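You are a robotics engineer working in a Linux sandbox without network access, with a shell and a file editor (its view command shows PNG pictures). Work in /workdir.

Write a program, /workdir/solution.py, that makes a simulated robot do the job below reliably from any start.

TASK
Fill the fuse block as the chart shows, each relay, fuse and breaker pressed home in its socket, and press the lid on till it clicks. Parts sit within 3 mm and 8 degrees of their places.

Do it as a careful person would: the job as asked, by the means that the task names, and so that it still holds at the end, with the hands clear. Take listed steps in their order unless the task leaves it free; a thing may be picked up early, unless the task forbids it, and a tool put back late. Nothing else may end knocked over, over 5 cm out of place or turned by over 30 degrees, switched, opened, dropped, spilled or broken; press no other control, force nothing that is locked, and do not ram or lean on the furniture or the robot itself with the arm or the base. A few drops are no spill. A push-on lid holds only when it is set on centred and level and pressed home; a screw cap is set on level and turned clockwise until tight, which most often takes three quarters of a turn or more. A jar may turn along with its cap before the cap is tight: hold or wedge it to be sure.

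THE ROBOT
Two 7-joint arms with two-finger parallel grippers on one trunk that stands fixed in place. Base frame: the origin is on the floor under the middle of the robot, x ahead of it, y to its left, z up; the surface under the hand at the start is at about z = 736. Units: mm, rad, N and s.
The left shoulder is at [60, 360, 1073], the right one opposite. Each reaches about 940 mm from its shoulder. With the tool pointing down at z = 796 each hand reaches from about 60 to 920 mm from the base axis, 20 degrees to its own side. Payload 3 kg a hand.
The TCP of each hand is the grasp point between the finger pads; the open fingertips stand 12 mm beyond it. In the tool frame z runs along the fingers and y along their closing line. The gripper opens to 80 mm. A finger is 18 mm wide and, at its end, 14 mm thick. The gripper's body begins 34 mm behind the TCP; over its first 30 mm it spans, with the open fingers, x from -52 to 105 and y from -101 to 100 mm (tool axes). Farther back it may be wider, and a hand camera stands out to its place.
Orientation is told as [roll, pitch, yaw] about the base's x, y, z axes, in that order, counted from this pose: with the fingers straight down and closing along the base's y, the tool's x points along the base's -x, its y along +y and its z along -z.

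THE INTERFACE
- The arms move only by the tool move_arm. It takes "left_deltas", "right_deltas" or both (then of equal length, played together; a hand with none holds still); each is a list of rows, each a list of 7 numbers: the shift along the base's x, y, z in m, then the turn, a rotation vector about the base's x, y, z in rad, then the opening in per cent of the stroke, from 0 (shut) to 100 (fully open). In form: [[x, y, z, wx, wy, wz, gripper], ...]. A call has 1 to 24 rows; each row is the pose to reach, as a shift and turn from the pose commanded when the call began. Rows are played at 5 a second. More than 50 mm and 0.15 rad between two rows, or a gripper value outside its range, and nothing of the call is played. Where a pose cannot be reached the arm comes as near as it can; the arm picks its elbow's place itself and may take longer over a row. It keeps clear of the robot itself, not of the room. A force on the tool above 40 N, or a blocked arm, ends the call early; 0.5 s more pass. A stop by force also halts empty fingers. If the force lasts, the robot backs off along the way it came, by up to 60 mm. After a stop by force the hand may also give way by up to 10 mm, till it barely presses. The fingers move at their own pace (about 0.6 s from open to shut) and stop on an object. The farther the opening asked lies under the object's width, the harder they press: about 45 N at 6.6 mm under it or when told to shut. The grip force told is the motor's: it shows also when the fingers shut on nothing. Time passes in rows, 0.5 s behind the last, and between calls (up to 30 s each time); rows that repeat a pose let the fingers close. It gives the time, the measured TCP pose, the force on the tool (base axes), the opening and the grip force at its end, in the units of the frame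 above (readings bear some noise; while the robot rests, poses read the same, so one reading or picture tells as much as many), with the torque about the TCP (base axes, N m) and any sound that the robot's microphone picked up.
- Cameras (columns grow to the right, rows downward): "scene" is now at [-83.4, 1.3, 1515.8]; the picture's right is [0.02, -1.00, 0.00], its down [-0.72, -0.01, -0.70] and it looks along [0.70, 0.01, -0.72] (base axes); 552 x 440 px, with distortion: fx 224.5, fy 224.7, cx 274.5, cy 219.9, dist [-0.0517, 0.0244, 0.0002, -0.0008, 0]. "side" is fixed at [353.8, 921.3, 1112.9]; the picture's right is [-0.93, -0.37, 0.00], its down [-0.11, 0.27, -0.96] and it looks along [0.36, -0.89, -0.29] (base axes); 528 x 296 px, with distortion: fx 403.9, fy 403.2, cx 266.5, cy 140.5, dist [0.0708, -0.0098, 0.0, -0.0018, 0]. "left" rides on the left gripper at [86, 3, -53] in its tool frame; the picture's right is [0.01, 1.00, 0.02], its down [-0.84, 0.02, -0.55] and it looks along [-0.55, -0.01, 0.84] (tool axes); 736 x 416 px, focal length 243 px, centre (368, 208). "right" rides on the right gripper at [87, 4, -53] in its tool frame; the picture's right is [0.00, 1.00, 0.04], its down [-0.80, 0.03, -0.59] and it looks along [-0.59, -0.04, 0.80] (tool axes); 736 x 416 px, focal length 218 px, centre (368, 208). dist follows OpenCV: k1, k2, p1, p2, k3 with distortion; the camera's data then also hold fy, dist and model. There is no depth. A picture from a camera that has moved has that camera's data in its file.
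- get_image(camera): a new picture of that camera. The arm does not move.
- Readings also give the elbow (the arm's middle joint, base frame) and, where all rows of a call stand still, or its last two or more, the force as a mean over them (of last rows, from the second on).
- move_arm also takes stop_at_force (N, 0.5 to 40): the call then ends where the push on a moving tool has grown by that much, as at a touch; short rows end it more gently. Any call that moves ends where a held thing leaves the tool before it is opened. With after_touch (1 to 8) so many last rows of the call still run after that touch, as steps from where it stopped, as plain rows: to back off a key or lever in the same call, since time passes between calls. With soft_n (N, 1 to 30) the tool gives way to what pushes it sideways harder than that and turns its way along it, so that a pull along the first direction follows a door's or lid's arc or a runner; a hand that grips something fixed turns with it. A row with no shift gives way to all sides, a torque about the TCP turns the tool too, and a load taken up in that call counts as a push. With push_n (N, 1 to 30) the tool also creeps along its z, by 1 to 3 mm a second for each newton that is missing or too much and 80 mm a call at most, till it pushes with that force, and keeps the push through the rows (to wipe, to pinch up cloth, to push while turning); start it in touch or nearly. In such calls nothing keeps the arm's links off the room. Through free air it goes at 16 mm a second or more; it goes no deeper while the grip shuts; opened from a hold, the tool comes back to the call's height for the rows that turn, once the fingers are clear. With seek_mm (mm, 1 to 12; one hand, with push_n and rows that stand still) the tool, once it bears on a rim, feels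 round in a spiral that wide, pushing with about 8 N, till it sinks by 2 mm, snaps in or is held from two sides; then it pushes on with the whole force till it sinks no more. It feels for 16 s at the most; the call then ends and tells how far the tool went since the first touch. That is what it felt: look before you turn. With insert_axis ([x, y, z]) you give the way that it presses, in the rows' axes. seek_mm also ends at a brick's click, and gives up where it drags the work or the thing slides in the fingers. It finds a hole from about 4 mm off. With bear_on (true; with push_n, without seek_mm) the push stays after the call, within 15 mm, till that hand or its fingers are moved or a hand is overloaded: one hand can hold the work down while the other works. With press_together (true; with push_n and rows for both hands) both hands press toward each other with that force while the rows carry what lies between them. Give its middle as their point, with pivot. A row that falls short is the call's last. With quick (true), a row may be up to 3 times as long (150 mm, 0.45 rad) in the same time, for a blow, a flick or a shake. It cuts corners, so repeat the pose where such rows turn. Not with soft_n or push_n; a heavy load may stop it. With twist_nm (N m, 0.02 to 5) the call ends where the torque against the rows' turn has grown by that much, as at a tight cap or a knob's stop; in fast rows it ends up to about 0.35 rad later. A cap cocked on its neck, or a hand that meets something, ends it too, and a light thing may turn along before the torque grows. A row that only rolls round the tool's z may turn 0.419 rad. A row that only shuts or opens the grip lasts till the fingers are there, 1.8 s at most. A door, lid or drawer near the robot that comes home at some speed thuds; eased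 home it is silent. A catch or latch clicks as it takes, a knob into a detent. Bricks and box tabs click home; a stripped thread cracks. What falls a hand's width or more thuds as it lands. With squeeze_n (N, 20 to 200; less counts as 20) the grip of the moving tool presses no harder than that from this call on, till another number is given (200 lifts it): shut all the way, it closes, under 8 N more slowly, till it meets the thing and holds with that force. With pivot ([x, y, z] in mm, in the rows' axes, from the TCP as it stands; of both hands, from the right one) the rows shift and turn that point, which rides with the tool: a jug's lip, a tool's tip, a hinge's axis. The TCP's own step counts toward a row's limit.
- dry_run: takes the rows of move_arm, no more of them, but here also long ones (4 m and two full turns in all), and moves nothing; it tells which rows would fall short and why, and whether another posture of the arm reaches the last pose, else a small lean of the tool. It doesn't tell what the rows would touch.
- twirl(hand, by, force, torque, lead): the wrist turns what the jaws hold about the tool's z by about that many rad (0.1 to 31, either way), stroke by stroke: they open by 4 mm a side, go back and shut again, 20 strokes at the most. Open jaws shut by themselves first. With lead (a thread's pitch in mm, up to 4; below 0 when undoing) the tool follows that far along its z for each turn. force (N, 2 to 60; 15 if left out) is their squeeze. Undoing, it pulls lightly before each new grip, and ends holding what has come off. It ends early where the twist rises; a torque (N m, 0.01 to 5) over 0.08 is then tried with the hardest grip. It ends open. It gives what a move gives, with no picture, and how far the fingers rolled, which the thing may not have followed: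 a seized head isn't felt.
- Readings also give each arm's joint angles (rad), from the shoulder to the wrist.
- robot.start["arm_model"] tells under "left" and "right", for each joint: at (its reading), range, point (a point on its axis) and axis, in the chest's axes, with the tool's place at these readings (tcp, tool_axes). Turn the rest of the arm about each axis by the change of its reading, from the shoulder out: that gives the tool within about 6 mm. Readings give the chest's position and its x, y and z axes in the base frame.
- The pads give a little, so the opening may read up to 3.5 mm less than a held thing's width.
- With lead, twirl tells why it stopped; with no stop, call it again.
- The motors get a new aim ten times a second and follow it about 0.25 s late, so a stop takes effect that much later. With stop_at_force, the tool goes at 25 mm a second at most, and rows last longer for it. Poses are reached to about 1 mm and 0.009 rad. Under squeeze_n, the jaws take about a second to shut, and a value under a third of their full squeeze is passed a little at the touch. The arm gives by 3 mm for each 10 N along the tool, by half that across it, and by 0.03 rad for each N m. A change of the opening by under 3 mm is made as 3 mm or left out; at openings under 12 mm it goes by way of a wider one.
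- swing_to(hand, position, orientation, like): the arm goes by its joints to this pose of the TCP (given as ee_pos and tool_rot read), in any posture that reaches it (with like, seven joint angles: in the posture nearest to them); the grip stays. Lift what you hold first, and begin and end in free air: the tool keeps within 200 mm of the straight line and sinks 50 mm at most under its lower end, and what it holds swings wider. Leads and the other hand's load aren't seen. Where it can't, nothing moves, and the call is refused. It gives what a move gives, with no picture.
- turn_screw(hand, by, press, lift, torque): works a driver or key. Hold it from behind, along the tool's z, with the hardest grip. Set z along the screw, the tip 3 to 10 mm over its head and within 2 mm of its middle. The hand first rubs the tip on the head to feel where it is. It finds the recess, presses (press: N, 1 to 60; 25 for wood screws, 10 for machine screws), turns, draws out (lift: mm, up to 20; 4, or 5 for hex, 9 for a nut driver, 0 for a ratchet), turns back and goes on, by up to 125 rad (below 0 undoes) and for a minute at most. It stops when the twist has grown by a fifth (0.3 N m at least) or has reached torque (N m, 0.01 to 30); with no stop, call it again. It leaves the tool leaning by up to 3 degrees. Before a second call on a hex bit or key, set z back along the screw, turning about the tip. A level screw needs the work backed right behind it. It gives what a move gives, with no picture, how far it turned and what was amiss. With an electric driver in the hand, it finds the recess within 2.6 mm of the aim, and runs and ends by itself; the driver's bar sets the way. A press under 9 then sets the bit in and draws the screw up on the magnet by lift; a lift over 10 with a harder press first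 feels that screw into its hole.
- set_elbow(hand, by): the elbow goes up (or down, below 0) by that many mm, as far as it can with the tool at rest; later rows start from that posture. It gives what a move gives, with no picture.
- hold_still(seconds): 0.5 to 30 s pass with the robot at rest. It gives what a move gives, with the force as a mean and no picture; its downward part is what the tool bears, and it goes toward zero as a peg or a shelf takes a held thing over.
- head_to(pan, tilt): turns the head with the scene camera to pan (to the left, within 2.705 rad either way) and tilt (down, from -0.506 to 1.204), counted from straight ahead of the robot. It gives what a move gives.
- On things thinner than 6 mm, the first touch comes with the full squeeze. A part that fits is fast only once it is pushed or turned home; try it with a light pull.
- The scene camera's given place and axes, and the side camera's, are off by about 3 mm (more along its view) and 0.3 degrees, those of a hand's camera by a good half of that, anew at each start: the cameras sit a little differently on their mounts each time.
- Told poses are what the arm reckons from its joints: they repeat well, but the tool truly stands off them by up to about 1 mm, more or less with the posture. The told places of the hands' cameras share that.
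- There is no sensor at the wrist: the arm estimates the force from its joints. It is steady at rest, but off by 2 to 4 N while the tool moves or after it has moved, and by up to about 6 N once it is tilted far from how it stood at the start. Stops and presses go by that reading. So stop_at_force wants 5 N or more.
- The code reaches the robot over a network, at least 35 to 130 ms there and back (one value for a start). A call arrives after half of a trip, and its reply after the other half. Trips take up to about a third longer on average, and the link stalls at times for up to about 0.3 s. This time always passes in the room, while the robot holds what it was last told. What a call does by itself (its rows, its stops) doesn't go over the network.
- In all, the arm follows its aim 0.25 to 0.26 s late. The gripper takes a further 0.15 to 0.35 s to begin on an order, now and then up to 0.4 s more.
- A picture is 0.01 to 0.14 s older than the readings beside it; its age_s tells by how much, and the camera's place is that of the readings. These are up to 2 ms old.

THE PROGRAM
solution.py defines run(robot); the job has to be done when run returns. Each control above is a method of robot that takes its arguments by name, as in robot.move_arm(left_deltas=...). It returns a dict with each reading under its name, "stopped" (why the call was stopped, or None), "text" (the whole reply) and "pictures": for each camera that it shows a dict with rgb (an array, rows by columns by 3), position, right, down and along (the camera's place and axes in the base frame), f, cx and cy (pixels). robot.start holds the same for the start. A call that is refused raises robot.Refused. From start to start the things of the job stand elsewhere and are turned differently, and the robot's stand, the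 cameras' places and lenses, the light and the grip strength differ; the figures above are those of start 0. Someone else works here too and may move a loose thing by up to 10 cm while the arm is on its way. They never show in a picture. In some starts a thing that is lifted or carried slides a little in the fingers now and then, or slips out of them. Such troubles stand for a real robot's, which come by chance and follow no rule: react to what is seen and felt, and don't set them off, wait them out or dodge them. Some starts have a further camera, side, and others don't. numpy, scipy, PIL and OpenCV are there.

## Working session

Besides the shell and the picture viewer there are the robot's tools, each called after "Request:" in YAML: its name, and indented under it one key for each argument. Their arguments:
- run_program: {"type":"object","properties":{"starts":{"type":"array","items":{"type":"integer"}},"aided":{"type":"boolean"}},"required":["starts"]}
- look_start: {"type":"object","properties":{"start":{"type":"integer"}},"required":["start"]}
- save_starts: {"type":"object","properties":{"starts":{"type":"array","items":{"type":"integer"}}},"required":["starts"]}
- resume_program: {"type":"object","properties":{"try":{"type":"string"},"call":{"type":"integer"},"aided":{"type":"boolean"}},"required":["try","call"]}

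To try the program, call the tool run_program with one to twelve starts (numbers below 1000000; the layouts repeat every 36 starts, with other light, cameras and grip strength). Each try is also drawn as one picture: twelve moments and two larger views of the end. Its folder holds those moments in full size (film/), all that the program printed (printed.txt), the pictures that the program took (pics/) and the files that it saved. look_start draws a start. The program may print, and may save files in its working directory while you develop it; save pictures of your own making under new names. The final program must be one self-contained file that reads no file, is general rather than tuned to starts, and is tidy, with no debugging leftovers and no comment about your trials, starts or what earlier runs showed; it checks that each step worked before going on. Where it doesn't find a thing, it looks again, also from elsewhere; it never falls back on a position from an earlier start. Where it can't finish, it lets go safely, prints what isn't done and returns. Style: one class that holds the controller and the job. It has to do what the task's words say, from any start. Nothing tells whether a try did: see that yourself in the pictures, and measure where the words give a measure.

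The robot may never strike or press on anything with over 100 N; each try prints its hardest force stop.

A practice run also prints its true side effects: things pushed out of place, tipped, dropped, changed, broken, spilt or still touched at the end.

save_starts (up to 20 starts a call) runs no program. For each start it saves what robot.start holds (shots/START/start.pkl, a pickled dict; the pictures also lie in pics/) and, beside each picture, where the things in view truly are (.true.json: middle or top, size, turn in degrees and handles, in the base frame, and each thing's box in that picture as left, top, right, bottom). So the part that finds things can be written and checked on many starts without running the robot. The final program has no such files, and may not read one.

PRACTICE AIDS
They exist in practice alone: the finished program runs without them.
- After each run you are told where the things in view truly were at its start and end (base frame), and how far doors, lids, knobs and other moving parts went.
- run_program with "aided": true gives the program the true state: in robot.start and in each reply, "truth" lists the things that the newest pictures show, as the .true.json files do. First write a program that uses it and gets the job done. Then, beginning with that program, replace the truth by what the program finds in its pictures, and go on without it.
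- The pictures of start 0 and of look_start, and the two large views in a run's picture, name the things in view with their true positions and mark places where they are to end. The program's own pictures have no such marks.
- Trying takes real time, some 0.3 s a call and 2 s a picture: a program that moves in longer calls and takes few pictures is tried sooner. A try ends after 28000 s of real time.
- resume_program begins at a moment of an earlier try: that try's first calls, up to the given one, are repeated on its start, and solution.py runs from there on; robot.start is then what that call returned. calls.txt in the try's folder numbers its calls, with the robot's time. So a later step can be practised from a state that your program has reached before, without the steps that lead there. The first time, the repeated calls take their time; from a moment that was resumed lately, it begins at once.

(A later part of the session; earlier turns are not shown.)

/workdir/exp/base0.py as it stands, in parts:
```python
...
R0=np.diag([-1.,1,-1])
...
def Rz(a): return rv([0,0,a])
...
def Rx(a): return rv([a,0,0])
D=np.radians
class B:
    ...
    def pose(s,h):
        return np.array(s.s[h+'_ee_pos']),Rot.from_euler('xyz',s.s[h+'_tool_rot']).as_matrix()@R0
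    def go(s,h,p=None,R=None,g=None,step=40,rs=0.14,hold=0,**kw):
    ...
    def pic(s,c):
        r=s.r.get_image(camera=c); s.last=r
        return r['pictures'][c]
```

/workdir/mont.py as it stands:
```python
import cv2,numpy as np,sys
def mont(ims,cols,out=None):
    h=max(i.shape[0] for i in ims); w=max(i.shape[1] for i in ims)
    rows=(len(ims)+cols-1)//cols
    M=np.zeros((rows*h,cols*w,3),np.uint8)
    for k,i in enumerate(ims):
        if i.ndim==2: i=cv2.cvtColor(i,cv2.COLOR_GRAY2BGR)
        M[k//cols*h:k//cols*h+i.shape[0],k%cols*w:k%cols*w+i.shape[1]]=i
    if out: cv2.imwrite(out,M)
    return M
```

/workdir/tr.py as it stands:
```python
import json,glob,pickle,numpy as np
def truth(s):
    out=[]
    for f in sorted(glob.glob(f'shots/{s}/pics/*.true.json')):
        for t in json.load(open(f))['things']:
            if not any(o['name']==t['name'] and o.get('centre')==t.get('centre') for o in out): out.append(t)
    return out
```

```bash
cd /workdir; ls -R runs/003_start0; cut -c1-400 runs/003_start0/printed.txt; cut -c1-200 runs/003_start0/calls.txt
```

```text
runs/003_start0:
calls.txt
film
film.png
pics
printed.txt
solution.py

runs/003_start0/film:
00_0s.png
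01_0s.png
02_6s.png
03_6s.png
04_6s.png
05_6s.png
06_11s.png
07_11s.png
08_11s.png
09_11s.png
10_15s.png
11_15s.png

runs/003_start0/pics:
000_left.json
000_left.png
000_right.json
000_right.png
000_scene.json
000_scene.png
000_side.json
000_side.png
002_left.json
002_left.png
004_left.json
004_left.png
006_left.json
006_left.png
009_left.json
009_left.png
011_left.json
011_left.png
013_left.json
013_left.png
016_right.json
016_right.png
['stopped', 'text', 't', 'left_ee_pos', 'left_tool_rot', 'left_wrist_force', 'left_wrist_torque', 'left_opening', 'left_grip_force', 'left_joint angles', 'left_elbow', 'right_ee_pos', 'right_tool_rot', 'right_wrist_force', 'right_wrist_torque', 'right_opening', 'right_grip_force', 'right_joint angles', 'right_elbow', 'chest position', 'chest axes', 'head pan, tilt', 'truth', 'pictures', 'arm_model
['Refused', '__class__', '__copy__', '__deepcopy__', '__delattr__', '__dict__', '__dir__', '__doc__', '__eq__', '__firstlineno__', '__format__', '__ge__', '__getattr__', '__getattribute__', '__getstate__', '__gt__', '__hash__', '__init__', '__init_subclass__', '__le__', '__lt__', '__module__', '__ne__', '__new__', '__reduce__', '__reduce_ex__', '__repr__', '__setattr__', '__sizeof__', '__static_at
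1.152204990386963 ['stopped', 'text', 't', 'left_ee_pos', 'left_tool_rot', 'left_wrist_force', 'left_wrist_torque', 'left_opening', 'left_grip_force', 'left_joint angles', 'left_elbow', 'right_ee_pos', 'right_tool_rot', 'right_wrist_force', 'right_wrist_torque', 'right_opening', 'right_grip_force', 'right_joint angles', 'right_elbow', "left joints allow a turn about the tool's z of", 'chest positi
left_ee_pos: [599.9, 20.3, 900.2]
left_tool_rot: [-0.002, 0.265, 0.0]
left_wrist_force: [0.7, -1.8, 0.7]
left_wrist_torque: [0.06, 0.16, -0.05]
left_opening: 80.2
left_grip_force: 0.0
left_joint angles: [0.358, 0.6, 0.202, 1.637, 0.024, 1.141, 0.525]
left_elbow: [284.0, 259.0, 1288.0]
right_ee_pos: [533.8, -232.7, 991.5]
right_tool_rot: [0.0, 0.0, 0.0]
right_wrist_force: [0.7, 0.4, -1.5]
right_wrist_torque: [0.16, -0.01, 0.01]
right_opening: 80.2
right_grip_force: 0.1
right_joint angles: [0.176, -0.065, 0.086, 2.367, 0.007, 0.838, 0.257]
right_elbow: [120.1, -342.3, 1393.9]
left joints allow a turn about the tool's z of: [4.712, -1.745]
chest position: [-0.2, 0.1, 1073.0]
chest axes: [[1.0, -0.0001, 0.0002], [0.0001, 1.0, -0.0002], [-0.0002, 0.0002, 1.0]]
head pan, tilt: [0.016, 0.799]
0.6694772243499756 ['stopped', 'text', 'taken', 'truth', 'pictures'] taken
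t: 3.3
left_ee_pos: [679.5, 19.2, 830.4]
left_tool_rot: [0.0, 0.176, 0.002]
left_wrist_force: [0.0, -1.2, -1.0]
left_wrist_torque: [0.02, 0.17, 0.03]
left_opening: 80.2
left_grip_force: 0.0
left_joint angles: [0.375, 0.883, 0.15, 1.337, -0.038, 1.086, 0.503]
left_elbow: [331.0, 240.0, 1210.9]
right_ee_pos: [533.8, -232.7, 991.4]
right_tool_rot: [0.0, 0.0, 0.0]
right_wrist_force: [0.2, 0.5, -0.4]
right_wrist_torque: [0.03, -0.01, 0.14]
right_opening: 80.2
right_grip_force: 0.0
right_joint angles: [0.178, -0.063, 0.086, 2.367, 0.007, 0.838, 0.257]
right_elbow: [120.1, -342.3, 1393.9]
left joints allow a turn about the tool's z of: [4.538, -1.745]
chest position: [-0.3, -0.1, 1073.0]
chest axes: [[1.0, 0.0, 0.0003], [0.0, 1.0, 0.0], [-0.0003, 0.0, 1.0]]
head pan, tilt: [0.016, 0.799]
{'stopped': None, 'text': 'left hand would fall short: row 1 (row 1: the arm is stretched; short by 145.0 mm and 0.0 rad; no clear posture reaches the last pose from here)', 'left hand would fall short': 'row 1 (row 1: the arm is stretched; short by 145.0 mm and 0.0 rad; no clear posture reaches the last pose from here)', 'truth': [{'name': 'large relay', 'centre': [849.0, 274.0, 751.0], 'size': [
Traceback (most recent call last):
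  File "solution.py", line 55, in run
    t=time.time();r=b.swing('left',[480,140,1000],R); print(time.time()-t,r['text'])
                    ~~~~~~~^^^^^^^^^^^^^^^^^^^^^^^^^
  File "solution.py", line 29, in swing
    s.s=s.r.swing_to(hand=h,position=[float(x) for x in p],orientation=[float(x) for x in Rot.from_matrix(R@R0.T).as_euler('xyz')],**kw)
        ~~~~~~~~~~~~^^^^^^^^^^^^^^^^^^^^^^^^^^^^^^^^^^^^^^^^^^^^^^^^^^^^^^^^^^^^^^^^^^^^^^^^^^^^^^^^^^^^^^^^^^^^^^^^^^^^^^^^^^^^^^^^^^^^
Refused: it found no way there; nothing moved
1 2.1 s move_arm
2 2.1 s get_image
3 3.3 s move_arm
4 3.3 s get_image
5 4.3 s move_arm
6 4.3 s get_image
7 5.9 s move_arm
8 5.9 s get_image
9 7.4 s move_arm
10 7.4 s get_image
11 9.2 s move_arm
12 9.2 s get_image
13 11.0 s move_arm
14 11.0 s get_image
15 12.8 s move_arm
16 14.8 s move_arm
17 14.8 s dry_run
```

View /workdir/runs/003_start0/film.png

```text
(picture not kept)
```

```bash
cd /workdir; cat > show.py <<'E'
import sys,glob,cv2
from mont import *
# usage: show.py run cols scale [crop x0,y0,x1,y1|-] names...
run,cols,sc,crop=sys.argv[1],int(sys.argv[2]),float(sys.argv[3]),sys.argv[4]
d=glob.glob(f'runs/{run}*')[0]
fs=[]
for n in sys.argv[5:]: fs+=sorted(glob.glob(f'{d}/pics/{n}*.png'))
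ims=[]
for f in fs:
    i=cv2.imread(f)
    if crop!='-':
        x0,y0,x1,y1=map(int,crop.split(',')); i=i[y0:y1,x0:x1]
    i=cv2.resize(i,None,fx=sc,fy=sc,interpolation=cv2.INTER_CUBIC if sc>1 else cv2.INTER_AREA)
    cv2.putText(i,f.split('/')[-1][:-4],(3,14),0,0.5,(0,255,255),1); ims.append(i)
mont(ims,cols,'v/a.png')
E
python3 show.py 003 2 1.3 - 002 004 009 011 013 016; sed -n 3p runs/003_start0/printed.txt | cut -c380-
```

```text
 z of", 'chest position', 'chest axes', 'head pan, tilt', 'truth', 'pictures'] [] t: 2.1
```

View /workdir/v/a.png

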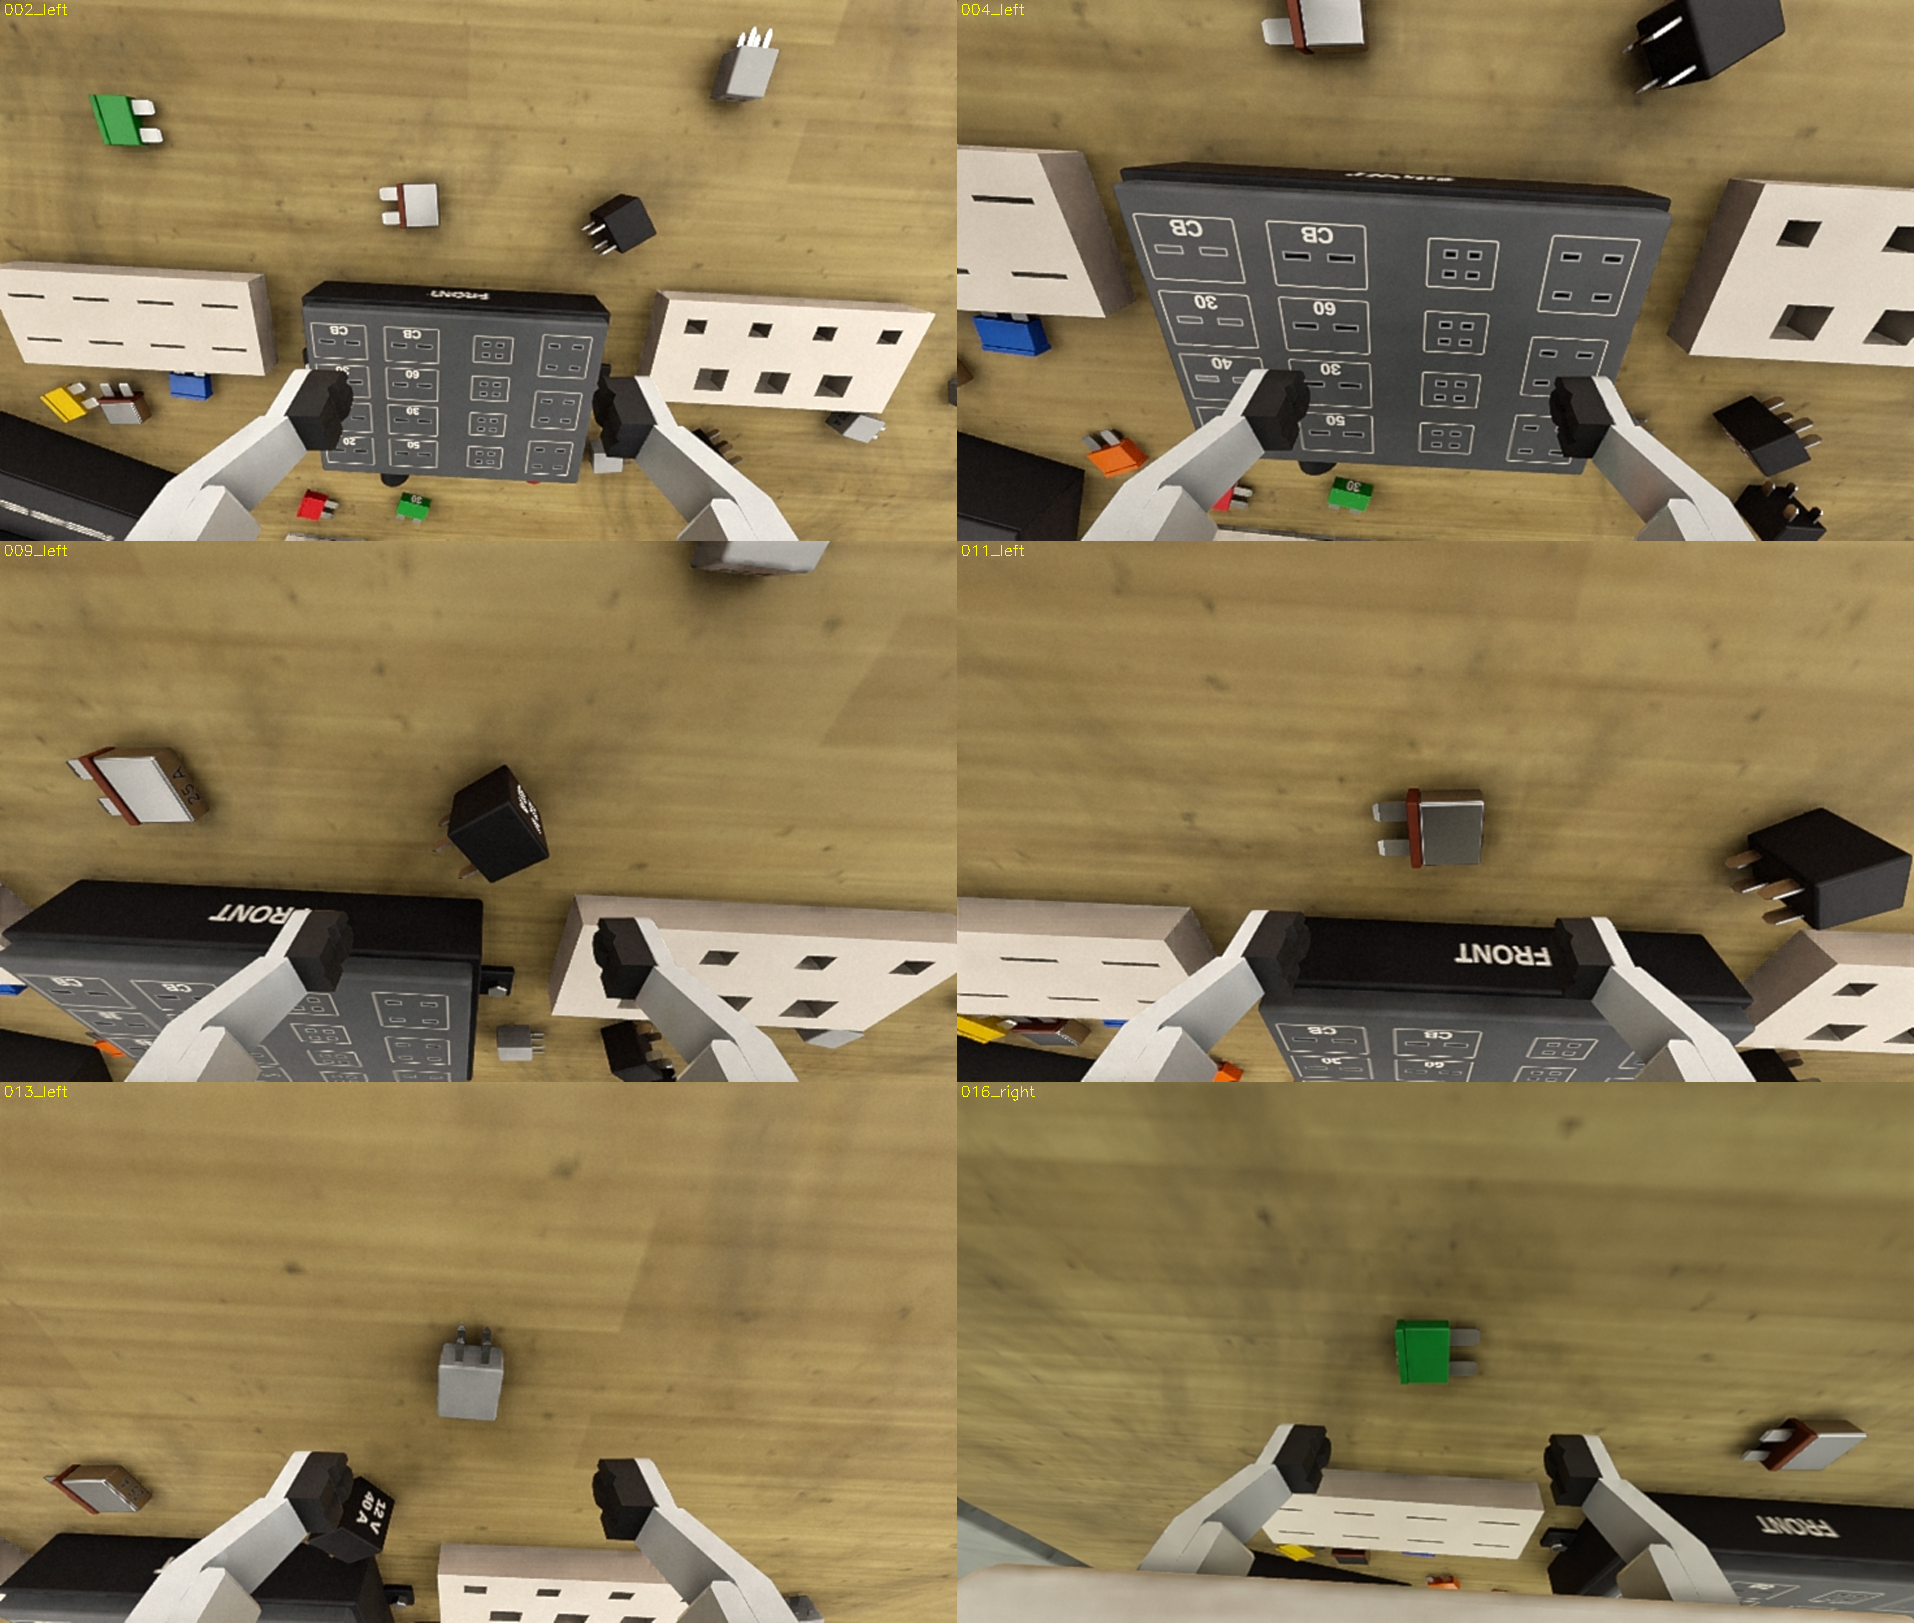

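```bash
cd /workdir; python3 -c "
from tr import *
np.set_printoptions(linewidth=200,suppress=True,precision=0)
for s in range(36):
    T=truth(s); st=pickle.load(open(f'shots/{s}/start.pkl','rb'))
    z=np.median([t['foot_top_z'][0] for t in T if 'relay' in t['name']])
    d=lambda t:min(np.hypot(t['centre'][0]-60,t['centre'][1]-y) for y in(360,-360))
    lid=[t for t in T if 'lid' in t['name']][0]
    ds=sorted([d(t) for t in T if t is not lid])[::-1]
    odd=[(t['name'],t['tilt'],t['foot_top_z']-z) for t in T if t is not lid and (abs(t['tilt']-89)>2 or t['foot_top_z'][0]-z>1.5 or t['foot_top_z'][1]-t['foot_top_z'][0]>t['size'][1]+3)]
    print(s,z,'lid',round(d(lid)),np.array(ds[:4]),np.array(st['left_ee_pos']),np.array(st['right_ee_pos']),odd)
"
```

```text
0 736.0 lid 806 [867. 835. 794. 773.] [ 539.  198. 1061.] [ 534. -233.  991.] []
1 742.0 lid 653 [823. 808. 735. 723.] [ 602.  176. 1042.] [ 602. -232. 1079.] []
2 731.0 lid 776 [819. 808. 797. 768.] [ 408.   46. 1092.] [ 428. -390. 1094.] []
3 748.0 lid 373 [822. 773. 773. 749.] [ 544.  151. 1033.] [ 492. -306. 1028.] [('circuit breaker', 84, array([-1., 23.]))]
4 734.0 lid 785 [859. 824. 797. 728.] [ 437.  320. 1091.] [480. -64. 991.] []
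5 731.0 lid 755 [846. 843. 818. 767.] [ 552.  208. 1086.] [ 600. -280. 1038.] []
6 745.0 lid 637 [757. 755. 740. 683.] [ 583.  187. 1038.] [ 583. -366. 1020.] []
7 736.0 lid 846 [883. 827. 827. 784.] [ 547.  279. 1096.] [ 517. -214. 1016.] []
8 733.0 lid 853 [875. 854. 788. 786.] [ 592.  278. 1024.] [ 595. -273. 1009.] []
9 742.0 lid 817 [812. 780. 703. 641.] [ 508.  265. 1036.] [ 618. -195. 1048.] []
10 735.0 lid 897 [830. 800. 759. 759.] [ 482.  478. 1001.] [ 409.  -34. 1048.] [('yellow fuse', 99, array([ 0., 16.]))]
11 744.0 lid 693 [774. 773. 747. 700.] [ 634.  245. 1092.] [ 519. -236. 1000.] []
12 741.0 lid 701 [727. 715. 688. 600.] [ 496.  179. 1088.] [ 522. -199. 1098.] []
13 734.0 lid 793 [872. 813. 807. 800.] [ 674.  111. 1044.] [ 611. -328.  999.] []
14 734.0 lid 773 [790. 778. 756. 753.] [ 515.  160. 1021.] [ 619. -300. 1054.] [('large relay', 93, array([ 0., 30.]))]
15 739.0 lid 675 [790. 787. 763. 745.] [ 672.  190. 1041.] [ 554. -241. 1096.] []
16 745.0 lid 874 [862. 853. 807. 771.] [ 574.  267. 1101.] [ 493. -222. 1064.] [('green fuse', 73, array([-5., 15.]))]
17 748.0 lid 787 [846. 804. 801. 799.] [ 536.  240. 1077.] [ 612. -254. 1002.] []
18 738.0 lid 712 [869. 831. 809. 785.] [ 565.  176. 1003.] [ 494. -177. 1044.] []
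19 741.0 lid 623 [834. 801. 784. 751.] [ 589.  274. 1050.] [ 624. -249. 1021.] []
20 743.0 lid 729 [797. 775. 726. 680.] [ 570.  104. 1040.] [ 441. -377.  998.] []
21 734.0 lid 868 [844. 799. 757. 708.] [475. 250. 989.] [ 621. -292. 1073.] [('orange fuse', 1, array([ 6., 42.]))]
22 738.0 lid 899 [834. 778. 756. 695.] [ 487.  294. 1096.] [ 582. -180. 1039.] [('large relay', 92, array([ 0., 31.]))]
23 747.0 lid 795 [865. 848. 830. 796.] [ 631.  280. 1056.] [ 636. -168. 1083.] [('small relay', 103, array([ 0., 23.]))]
24 736.0 lid 762 [803. 777. 765. 747.] [ 521.  148. 1071.] [ 514. -320. 1041.] [('red fuse', 86, array([-2., 15.]))]
25 738.0 lid 852 [766. 764. 733. 731.] [ 475.  421. 1032.] [ 409.  -32. 1062.] [('small relay', 0, array([ 9., 46.])), ('green fuse', 0, array([ 6., 42.]))]
26 736.0 lid 684 [877. 854. 806. 743.] [ 501.  116. 1024.] [ 601. -346. 1019.] []
27 737.0 lid 761 [765. 735. 703. 683.] [ 570.  274. 1091.] [ 557. -310. 1056.] []
28 747.0 lid 648 [763. 751. 744. 684.] [ 553.  149. 1108.] [ 479. -294. 1039.] []
29 742.0 lid 774 [741. 695. 677. 672.] [ 489.  422. 1094.] [ 657.  -34. 1084.] [('large relay', 101, array([ 0., 35.]))]
30 735.0 lid 837 [822. 767. 763. 760.] [ 411.  402. 1053.] [ 586.   42. 1065.] []
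31 731.0 lid 761 [818. 743. 735. 724.] [583. 341. 995.] [ 634. -275.  998.] []
32 738.0 lid 854 [810. 773. 734. 725.] [ 481.  263. 1052.] [ 575. -220. 1044.] []
33 749.0 lid 761 [864. 846. 828. 818.] [ 559.  196. 1100.] [ 578. -276. 1051.] []
34 749.0 lid 806 [888. 849. 787. 780.] [ 574.  200. 1001.] [ 601. -307. 1016.] [('small relay', 0, array([ 8., 41.]))]
35 739.0 lid 791 [862. 823. 709. 690.] [ 458.  272. 1050.] [ 524. -228.  997.] [('yellow fuse', 92, array([ 0., 10.]))]
```

```bash
cd /workdir; cat exp/base0.py - > solution.py <<'E'
def run(robot):
    b=B(robot)
    def rep(): print([ (b.s[h+'_ee_pos'],b.s[h+'_joint angles'],b.s[h+'_wrist_force']) for h in('left','right')])
    b.go('left',[500,200,1000],Rz(D(-90))@R0);rep()
    b.go('left',[500,180,1000],Rx(D(-57))@Rz(D(-90))@R0);rep()
    b.go('right',[500,-30,920],R0,g=30);rep()
    b.pic('left');b.pic('side')
    b.go('right',[500,60,920],Rz(D(90))@R0);rep()
    b.pic('left');b.pic('side')
    b.go('right',[500,110,950],Rz(D(90))@R0);rep()
    b.pic('left')
    b.go('right',g=0);b.pic('left');print(b.s['text'])
    b.go('right',[500,-60,1000],Rz(D(90))@R0,g=30)
    b.go('right',[500,-60,1000],R0)
    b.go('right',[500,-60,1010],Rx(D(45))@R0);rep()
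    b.go('left',[500,0,950],Rx(D(-57))@Rz(D(-90))@R0,g=30);rep()
    for d in (60,40,30,20,15,10,5):
        p=np.array([500,-d*.707,950+d*.707])
        print(d,robot.dry_run(right_deltas=[[*((p-b.pose('right')[0])/1000),0,0,0,37.5]])['text'])
        b.go('right',p,Rx(D(45))@R0,step=5);rep()
        if d in(40,15,5): b.pic('left');b.pic('right');b.pic('scene')
    print(b.s['text'])
    for a in (50,45,40,35):
        b.go('left',[500,0,950],Rx(D(-a))@Rz(D(-90))@R0,g=30);rep();print(b.s['text'][-300:],b.s['left_tool_rot'])
        b.pic('right')
E
```

```text
(no output)
```

Request:
run_program:
  starts: [0]
  aided: true

```text
start 0: the program ran to its end; ended at 33 s after 47 calls; force stops 0; side effects: none; picture: runs/004_start0/film.png
truly, at the start (base frame, mm): large relay middle [849.0, 274.0, 751.0], turned 176.0 degrees; large relay middle [568.0, 115.0, 751.0], turned -56.0 degrees; large relay middle [770.0, 231.0, 751.0], turned 131.0 degrees; small relay middle [699.0, 441.0, 744.0], turned 116.0 degrees; small relay middle [739.0, 359.0, 744.0], turned -18.0 degrees; small relay middle [466.0, 185.0, 744.0], turned 85.0 degrees; small relay middle [782.0, 147.0, 744.0], turned 6.0 degrees; red fuse middle [865.0, -140.0, 740.0], turned -23.0 degrees; green fuse middle [867.0, -44.0, 740.0], turned -108.0 degrees; blue fuse middle [711.0, -232.0, 740.0], turned 82.0 degrees; circuit breaker middle [737.0, -300.0, 742.0], turned 92.0 degrees; yellow fuse middle [737.0, -347.0, 740.0], turned 24.0 degrees; orange fuse middle [819.0, -212.0, 740.0], turned 112.0 degrees; green fuse middle [503.0, -218.0, 740.0], turned 0.0 degrees; circuit breaker middle [556.0, -29.0, 742.0], turned -178.0 degrees; fuse block lid middle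 [866.0, -378.0, 766.0], turned 63.0 degrees
truly, at the end (base frame, mm): large relay middle [849.0, 274.0, 751.0], turned 176.0 degrees; large relay middle [568.0, 115.0, 751.0], turned -56.0 degrees; large relay middle [770.0, 231.0, 751.0], turned 131.0 degrees; small relay middle [699.0, 441.0, 744.0], turned 116.0 degrees; small relay middle [739.0, 359.0, 744.0], turned -18.0 degrees; small relay middle [466.0, 185.0, 744.0], turned 85.0 degrees; small relay middle [782.0, 147.0, 744.0], turned 6.0 degrees; red fuse middle [865.0, -140.0, 740.0], turned -23.0 degrees; green fuse middle [867.0, -44.0, 740.0], turned -108.0 degrees; blue fuse middle [711.0, -232.0, 740.0], turned 82.0 degrees; circuit breaker middle [737.0, -300.0, 742.0], turned 92.0 degrees; yellow fuse middle [737.0, -347.0, 740.0], turned 24.0 degrees; orange fuse middle [819.0, -212.0, 740.0], turned 112.0 degrees; green fuse middle [503.0, -218.0, 740.0], turned 0.0 degrees; circuit breaker middle [556.0, -29.0, 742.0], turned -178.0 degrees; fuse block lid middle [866.0, -378.0, 766.0], turned 63.0 degrees
 -0.003, 0.002]
right_wrist_force: [-1.5, 1.8, -3.9]
right_wrist_torque: [0.39, -0.17, -0.04]
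right_opening: 30.0
right_grip_force: 0.0
right_joint angles: [0.194, 0.154, 0.401, 2.311, 1.279, 0.606, -0.497]
right_elbow: [175.1, -305.1, 1374.0]
right joints allow a turn about the tool's z of: [2.443, -3.142]
chest position: [-0.1, -0.1, 1073.0]
chest axes: [[1.0, 0.0, 0.0], [0.0, 1.0, 0.0], [0.0, 0.0, 1.0]]
head pan, tilt: [0.016, 0.799]
[([501.3, 3.6, 948.9], [0.59, 0.166, -0.035, 2.307, 1.464, 0.724, -2.217], [-0.5, 6.8, -5.7]), ([500.8, -6.4, 954.8], [0.187, 0.15, 0.4, 2.316, 1.297, 0.616, -0.522], [-3.3, -4.9, -0.3])]
joint angles: [0.187, 0.15, 0.4, 2.316, 1.297, 0.616, -0.522]
right_elbow: [173.9, -306.0, 1374.2]
left joints allow a turn about the tool's z of: [1.396, -4.189]
chest position: [0.1, -0.0, 1073.0]
chest axes: [[1.0, 0.0, -0.0001], [0.0, 1.0, 0.0], [0.0001, 0.0, 1.0]]
head pan, tilt: [0.016, 0.799] [0.0, -0.883, -1.567]
[([502.1, 3.3, 949.5], [0.611, 0.159, -0.033, 2.299, 1.354, 0.668, -2.115], [1.6, 15.2, -5.4]), ([502.1, -10.2, 956.6], [0.178, 0.145, 0.398, 2.32, 1.318, 0.627, -0.548], [-5.0, -13.7, 0.4])]
les: [0.178, 0.145, 0.398, 2.32, 1.318, 0.627, -0.548]
right_elbow: [172.9, -306.9, 1375.0]
left joints allow a turn about the tool's z of: [1.571, -4.014]
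chest position: [0.1, -0.0, 1073.0]
chest axes: [[1.0, 0.0, -0.0001], [0.0, 1.0, -0.0001], [0.0001, 0.0001, 1.0]]
head pan, tilt: [0.016, 0.799] [0.002, -0.801, -1.574]
[([501.8, 2.7, 951.1], [0.628, 0.154, -0.033, 2.295, 1.239, 0.628, -1.997], [2.8, 23.1, -7.6]), ([503.4, -13.0, 958.5], [0.164, 0.141, 0.394, 2.323, 1.354, 0.653, -0.592], [-6.1, -20.7, 1.3])]
nt angles: [0.164, 0.141, 0.394, 2.323, 1.354, 0.653, -0.592]
right_elbow: [172.9, -308.9, 1375.2]
left joints allow a turn about the tool's z of: [1.745, -4.014]
chest position: [0.1, -0.1, 1073.0]
chest axes: [[1.0, 0.0, -0.0001], [0.0, 1.0, 0.0], [0.0001, 0.0, 1.0]]
head pan, tilt: [0.016, 0.799] [-0.007, -0.726, -1.565]
[([502.8, 2.5, 950.0], [0.033, 0.18, 0.6, 2.306, 0.977, 0.497, -1.785], [4.6, 34.2, -7.8]), ([505.8, -17.3, 960.2], [0.148, 0.14, 0.393, 2.327, 1.4, 0.679, -0.648], [-6.6, -33.2, 1.2])]
.2
right_joint angles: [0.148, 0.14, 0.393, 2.327, 1.4, 0.679, -0.648]
right_elbow: [173.1, -310.9, 1374.9]
left joints allow a turn about the tool's z of: [3.316, 0.0]
chest position: [-0.0, -0.1, 1073.0]
chest axes: [[1.0, 0.0, 0.0], [0.0, 1.0, 0.0], [0.0, 0.0, 1.0]]
head pan, tilt: [0.016, 0.799] [-0.005, -0.635, -1.557]
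```

```bash
cd /workdir; grep -E '^(\[|[0-9]|STOP)' runs/004*/printed.txt | cut -c1-260; ls runs/004*/pics/*.png | xargs -n1 basename | tr '\n' ' '; python3 show.py 004 3 0.87 - 00[1-9] 0[1-9]
```

```text
[([500.2, 199.7, 1000.4], [0.311, -0.143, 0.038, 2.429, 0.003, 0.855, -1.23], [1.3, -0.4, -0.2]), ([534.1, -232.9, 991.3], [0.176, -0.063, 0.086, 2.367, 0.007, 0.838, 0.257], [0.4, -0.1, -0.2])]
[([499.6, 180.5, 1000.6], [0.368, -0.077, -0.265, 2.491, 1.218, 1.073, -2.295], [-2.0, -1.1, -0.6]), ([533.9, -232.8, 991.4], [0.176, -0.065, 0.086, 2.367, 0.007, 0.838, 0.257], [0.1, 0.2, 0.0])]
[([499.6, 179.9, 999.6], [0.37, -0.075, -0.264, 2.491, 1.218, 1.072, -2.293], [-2.1, -1.0, -0.4]), ([499.9, -29.5, 919.7], [0.393, 0.229, 0.255, 2.206, -0.093, 0.721, 0.714], [-0.2, -0.4, 0.5])]
[([499.7, 180.1, 999.5], [0.37, -0.075, -0.264, 2.489, 1.218, 1.072, -2.293], [-1.5, -1.0, -2.2]), ([500.4, 59.4, 920.2], [0.302, 0.41, 0.485, 1.977, -0.25, 0.817, -0.649], [-0.4, 0.0, -0.5])]
[([499.6, 180.3, 999.6], [0.368, -0.075, -0.265, 2.491, 1.218, 1.072, -2.293], [-2.1, -1.7, -1.2]), ([499.7, 110.4, 950.6], [0.379, 0.463, 0.49, 1.817, -0.265, 0.929, -0.585], [0.6, -0.7, 0.3])]
[([499.7, 179.9, 999.6], [0.368, -0.075, -0.264, 2.489, 1.218, 1.072, -2.293], [-0.9, -1.3, -1.0]), ([500.2, -60.6, 1009.7], [0.12, -0.042, 0.337, 2.388, 1.157, 0.777, -0.417], [-0.9, 2.2, -5.1])]
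[([500.0, 0.2, 950.2], [0.564, 0.18, -0.038, 2.309, 1.574, 0.822, -2.323], [-2.6, -0.3, -1.0]), ([499.9, -60.1, 1009.8], [0.12, -0.042, 0.337, 2.388, 1.155, 0.777, -0.414], [-1.1, 2.6, -4.4])]
60 every row is in reach
[([499.9, 0.4, 950.4], [0.562, 0.18, -0.038, 2.311, 1.576, 0.822, -2.327], [-2.3, -0.2, -1.8]), ([500.4, -42.2, 992.1], [0.143, 0.019, 0.358, 2.367, 1.197, 0.728, -0.433], [-1.3, 2.6, -3.4])]
40 every row is in reach
[([500.0, 0.5, 950.3], [0.562, 0.18, -0.038, 2.311, 1.576, 0.822, -2.327], [-2.2, -1.0, -0.5]), ([499.7, -28.3, 978.2], [0.162, 0.065, 0.375, 2.353, 1.234, 0.677, -0.463], [-1.3, 2.7, -4.3])]
30 every row is in reach
[([500.2, 0.5, 950.2], [0.562, 0.18, -0.038, 2.311, 1.576, 0.822, -2.327], [-1.5, -1.1, 0.1]), ([500.8, -21.2, 971.7], [0.173, 0.089, 0.384, 2.342, 1.251, 0.649, -0.468], [-1.3, 1.9, -4.6])]
20 every row is in reach
[([500.0, 0.5, 950.3], [0.562, 0.18, -0.038, 2.311, 1.576, 0.822, -2.327], [-1.7, -1.1, 0.1]), ([499.6, -14.2, 964.6], [0.183, 0.115, 0.391, 2.33, 1.246, 0.63, -0.469], [-0.8, 1.2, -3.9])]
15 every row is in reach
[([500.0, 0.4, 950.3], [0.562, 0.18, -0.038, 2.311, 1.576, 0.822, -2.327], [-1.3, -1.7, -0.7]), ([499.8, -10.9, 960.3], [0.185, 0.131, 0.393, 2.323, 1.26, 0.632, -0.478], [-1.5, 1.3, -4.2])]
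10 every row is in reach
[([500.0, 0.5, 950.3], [0.562, 0.18, -0.038, 2.311, 1.576, 0.822, -2.327], [-1.9, -2.1, -0.7]), ([500.0, -7.0, 956.4], [0.188, 0.145, 0.396, 2.316, 1.267, 0.62, -0.483], [-2.0, 1.9, -5.1])]
5 every row is in reach
[([500.1, 0.6, 950.2], [0.562, 0.18, -0.038, 2.311, 1.576, 0.824, -2.327], [-1.5, -0.9, -0.9]), ([500.0, -3.7, 954.6], [0.194, 0.154, 0.401, 2.311, 1.279, 0.606, -0.497], [-1.5, 1.8, -3.9])]
[([501.3, 3.6, 948.9], [0.59, 0.166, -0.035, 2.307, 1.464, 0.724, -2.217], [-0.5, 6.8, -5.7]), ([500.8, -6.4, 954.8], [0.187, 0.15, 0.4, 2.316, 1.297, 0.616, -0.522], [-3.3, -4.9, -0.3])]
[([502.1, 3.3, 949.5], [0.611, 0.159, -0.033, 2.299, 1.354, 0.668, -2.115], [1.6, 15.2, -5.4]), ([502.1, -10.2, 956.6], [0.178, 0.145, 0.398, 2.32, 1.318, 0.627, -0.548], [-5.0, -13.7, 0.4])]
[([501.8, 2.7, 951.1], [0.628, 0.154, -0.033, 2.295, 1.239, 0.628, -1.997], [2.8, 23.1, -7.6]), ([503.4, -13.0, 958.5], [0.164, 0.141, 0.394, 2.323, 1.354, 0.653, -0.592], [-6.1, -20.7, 1.3])]
[([502.8, 2.5, 950.0], [0.033, 0.18, 0.6, 2.306, 0.977, 0.497, -1.785], [4.6, 34.2, -7.8]), ([505.8, -17.3, 960.2], [0.148, 0.14, 0.393, 2.327, 1.4, 0.679, -0.648], [-6.6, -33.2, 1.2])]
000_left.png 000_right.png 000_scene.png 000_side.png 005_left.png 006_side.png 008_left.png 009_side.png 012_left.png 014_left.png 025_left.png 026_right.png 027_scene.png 034_left.png 035_right.png 036_scene.png 041_left.png 042_right.png 043_scene.png 045_right.png 047_right.png 049_right.png 051_right.png 
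```

View /workdir/v/a.png

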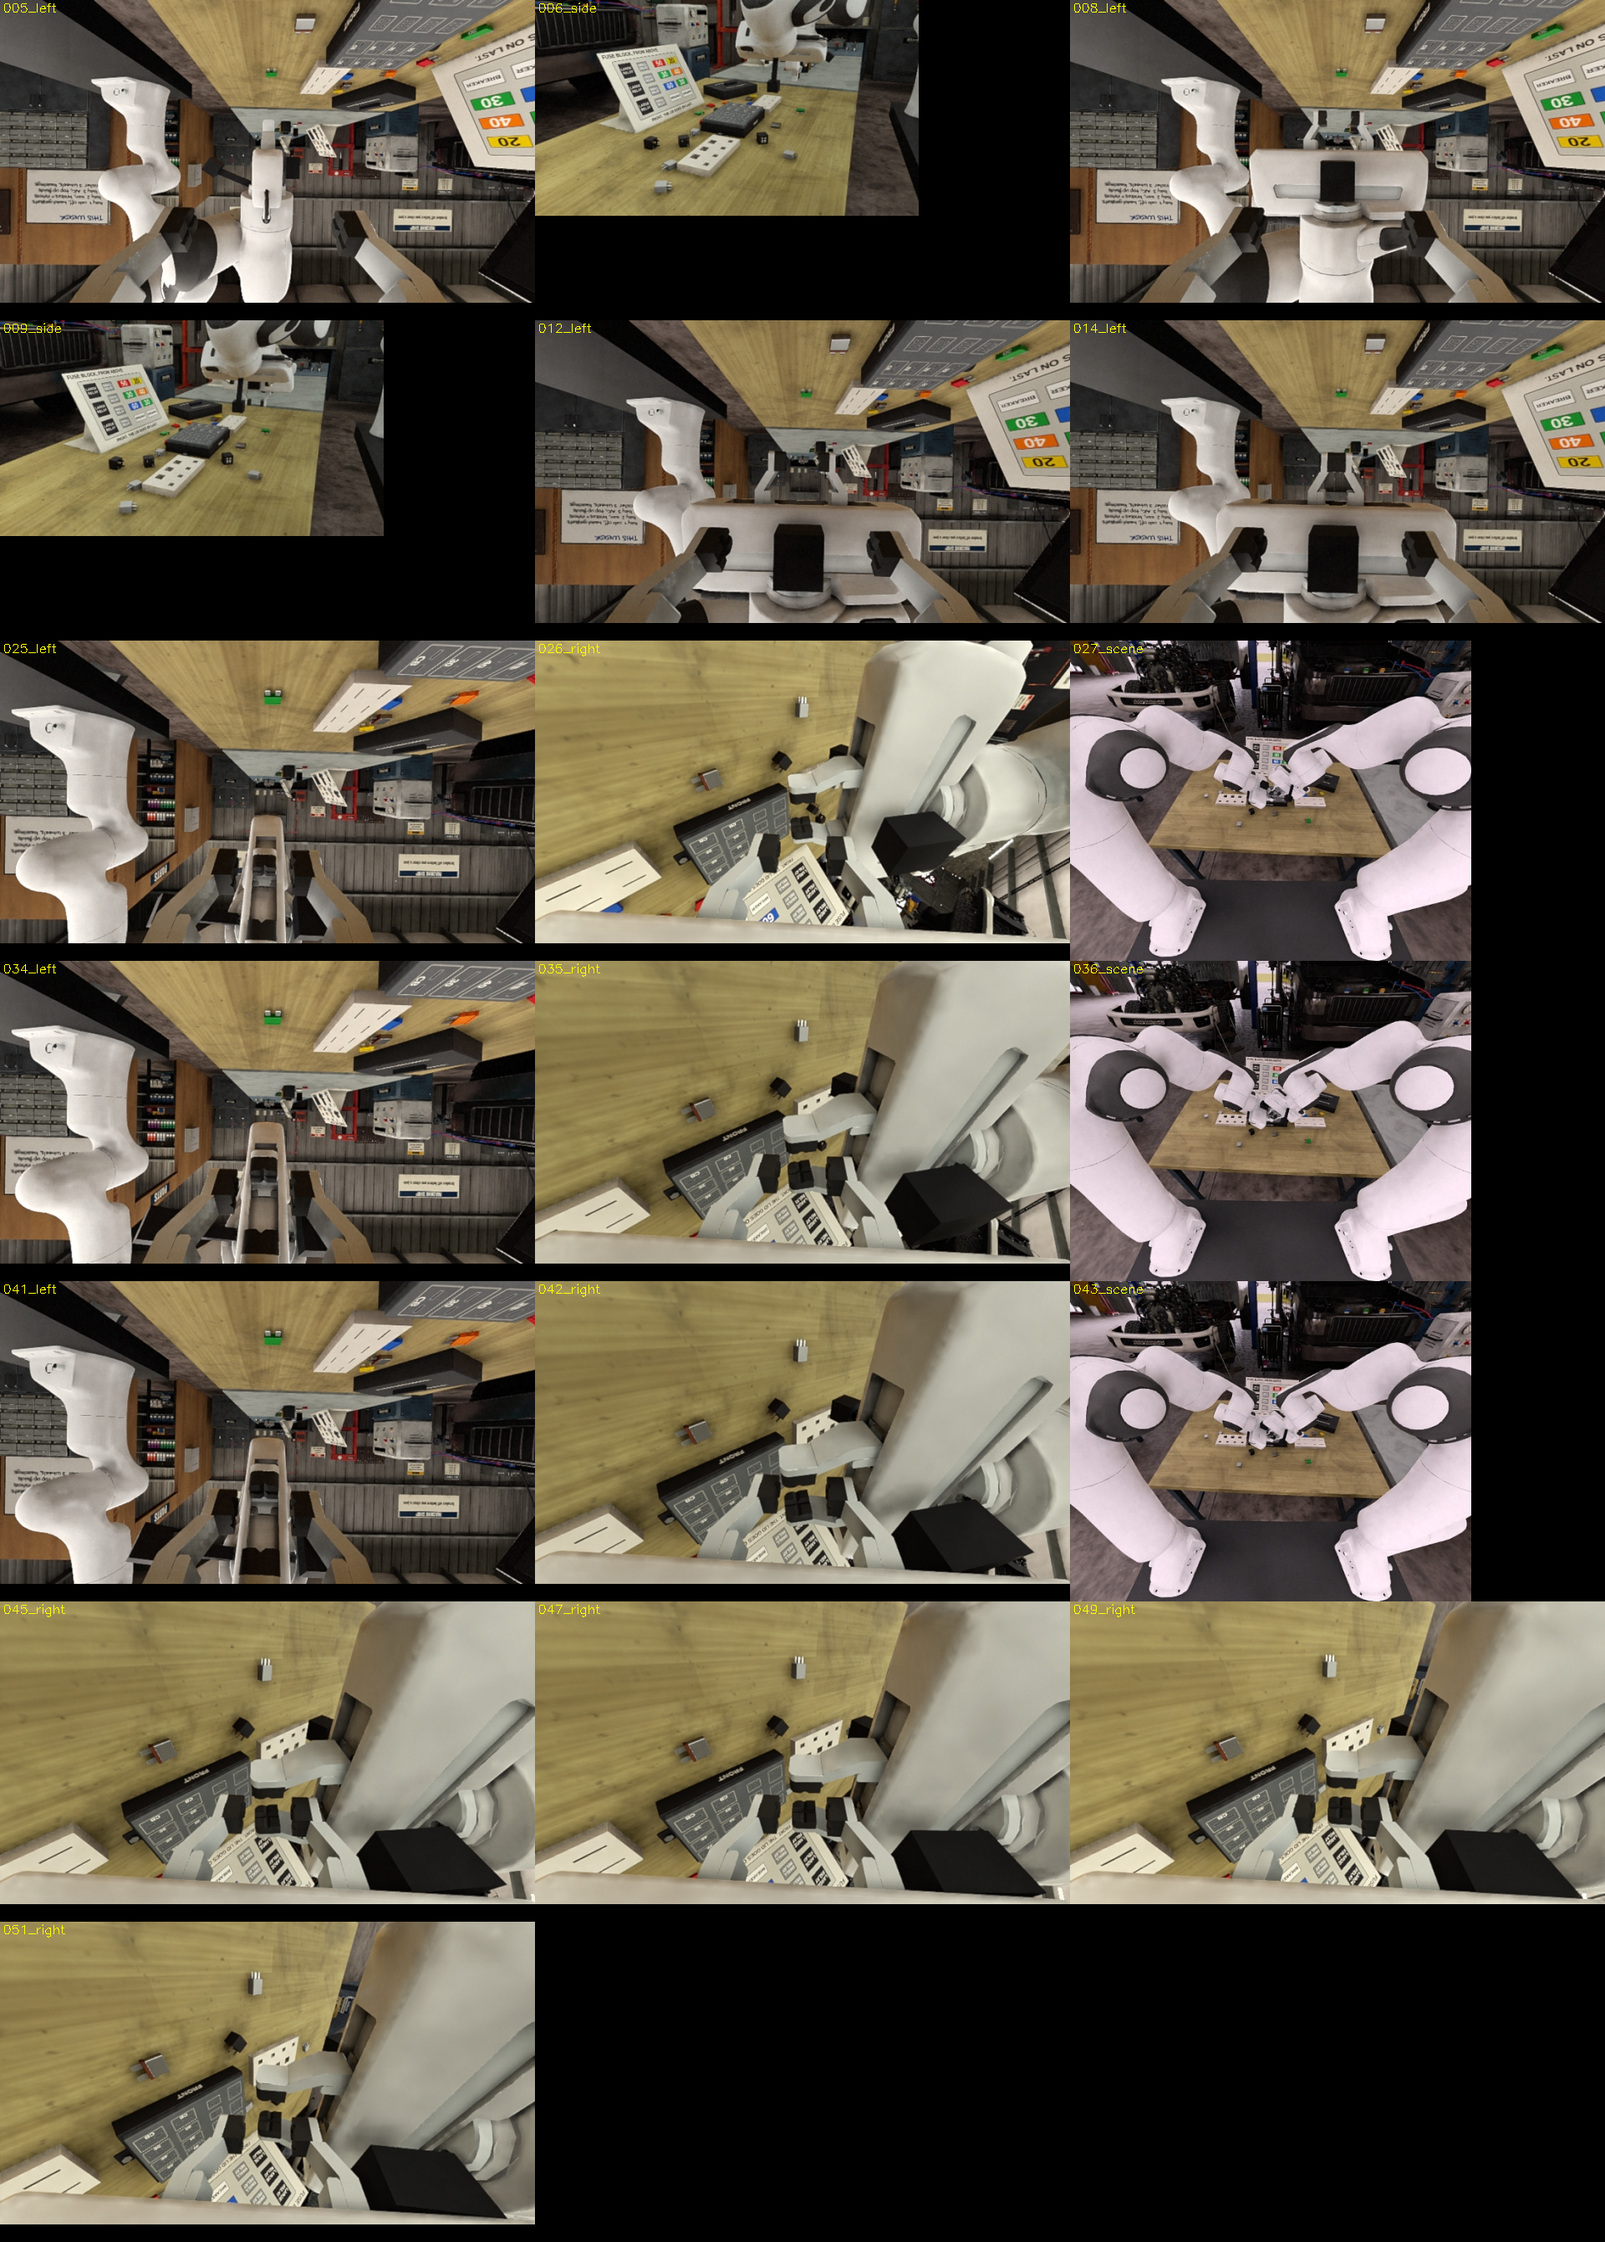

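```bash
cd /workdir; cat > ut.py <<'E'
import json,cv2,glob,numpy as np
from mont import mont
np.set_printoptions(linewidth=200,suppress=True,precision=2)
def load(f):
    f=sorted(glob.glob(f+'*.png'))[0]
    c=json.load(open(f[:-4]+'.json')); c={k:(np.array(v) if isinstance(v,list) else v) for k,v in c.items()}
    c['rgb']=cv2.imread(f)[:,:,::-1].copy(); return c
def proj(c,P):
    d=np.asarray(P,float)-c['position']; z=d@c['along']
    return np.stack([c['cx']+c['f']*(d@c['right'])/z,c['cy']+c['f']*(d@c['down'])/z],-1)
def rect(c,o,ex,ey,xr,yr,s,grid=10):
    xs=np.arange(xr[0],xr[1],1/s); ys=np.arange(yr[0],yr[1],1/s)
    P=np.array(o,float)+xs[None,:,None]*np.array(ex,float)+ys[:,None,None]*np.array(ey,float)
    uv=(proj(c,P)-0.5).astype(np.float32)
    im=cv2.remap(c['rgb'][:,:,::-1].copy(),uv[...,0],uv[...,1],cv2.INTER_CUBIC)
    if grid:
        ov=im.copy()
        for x in range(int(np.ceil(xr[0]/grid))*grid,int(xr[1]),grid):
            u=int((x-xr[0])*s); cv2.line(ov,(u,0),(u,9999),(0,255,0) if x%(5*grid) else (0,0,255),1)
        for y in range(int(np.ceil(yr[0]/grid))*grid,int(yr[1]),grid):
            u=int((y-yr[0])*s); cv2.line(ov,(0,u),(9999,u),(0,255,0) if y%(5*grid) else (0,0,255),1)
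        im=cv2.addWeighted(im,.7,ov,.3,0)
        for x in range(int(np.ceil(xr[0]/grid/2))*grid*2,int(xr[1]),grid*2): cv2.putText(im,str(x),(int((x-xr[0])*s),12),0,.4,(255,255,0))
        for y in range(int(np.ceil(yr[0]/grid/2))*grid*2,int(yr[1]),grid*2): cv2.putText(im,str(y),(0,int((y-yr[0])*s)),0,.4,(255,255,0))
    return im
E
python3 -c "
from ut import *
a=rect(load('runs/004*/pics/005_left'),[499.9,-29.5,919.7],[-1,0,0],[0,0,-1],(-90,150),(-200,25),4)
b=rect(load('runs/004*/pics/008_left'),[500.4,59.4+9,920.2],[-1,0,0],[0,0,-1],(-120,120),(-120,25),4)
c=rect(load('runs/004*/pics/012_left'),[499.7,110.4+9,950.6],[-1,0,0],[0,0,-1],(-60,60),(-45,20),8,5)
mont([a,np.vstack([b,c])],2,'v/a.png')
"
```

```text
(no output)
```

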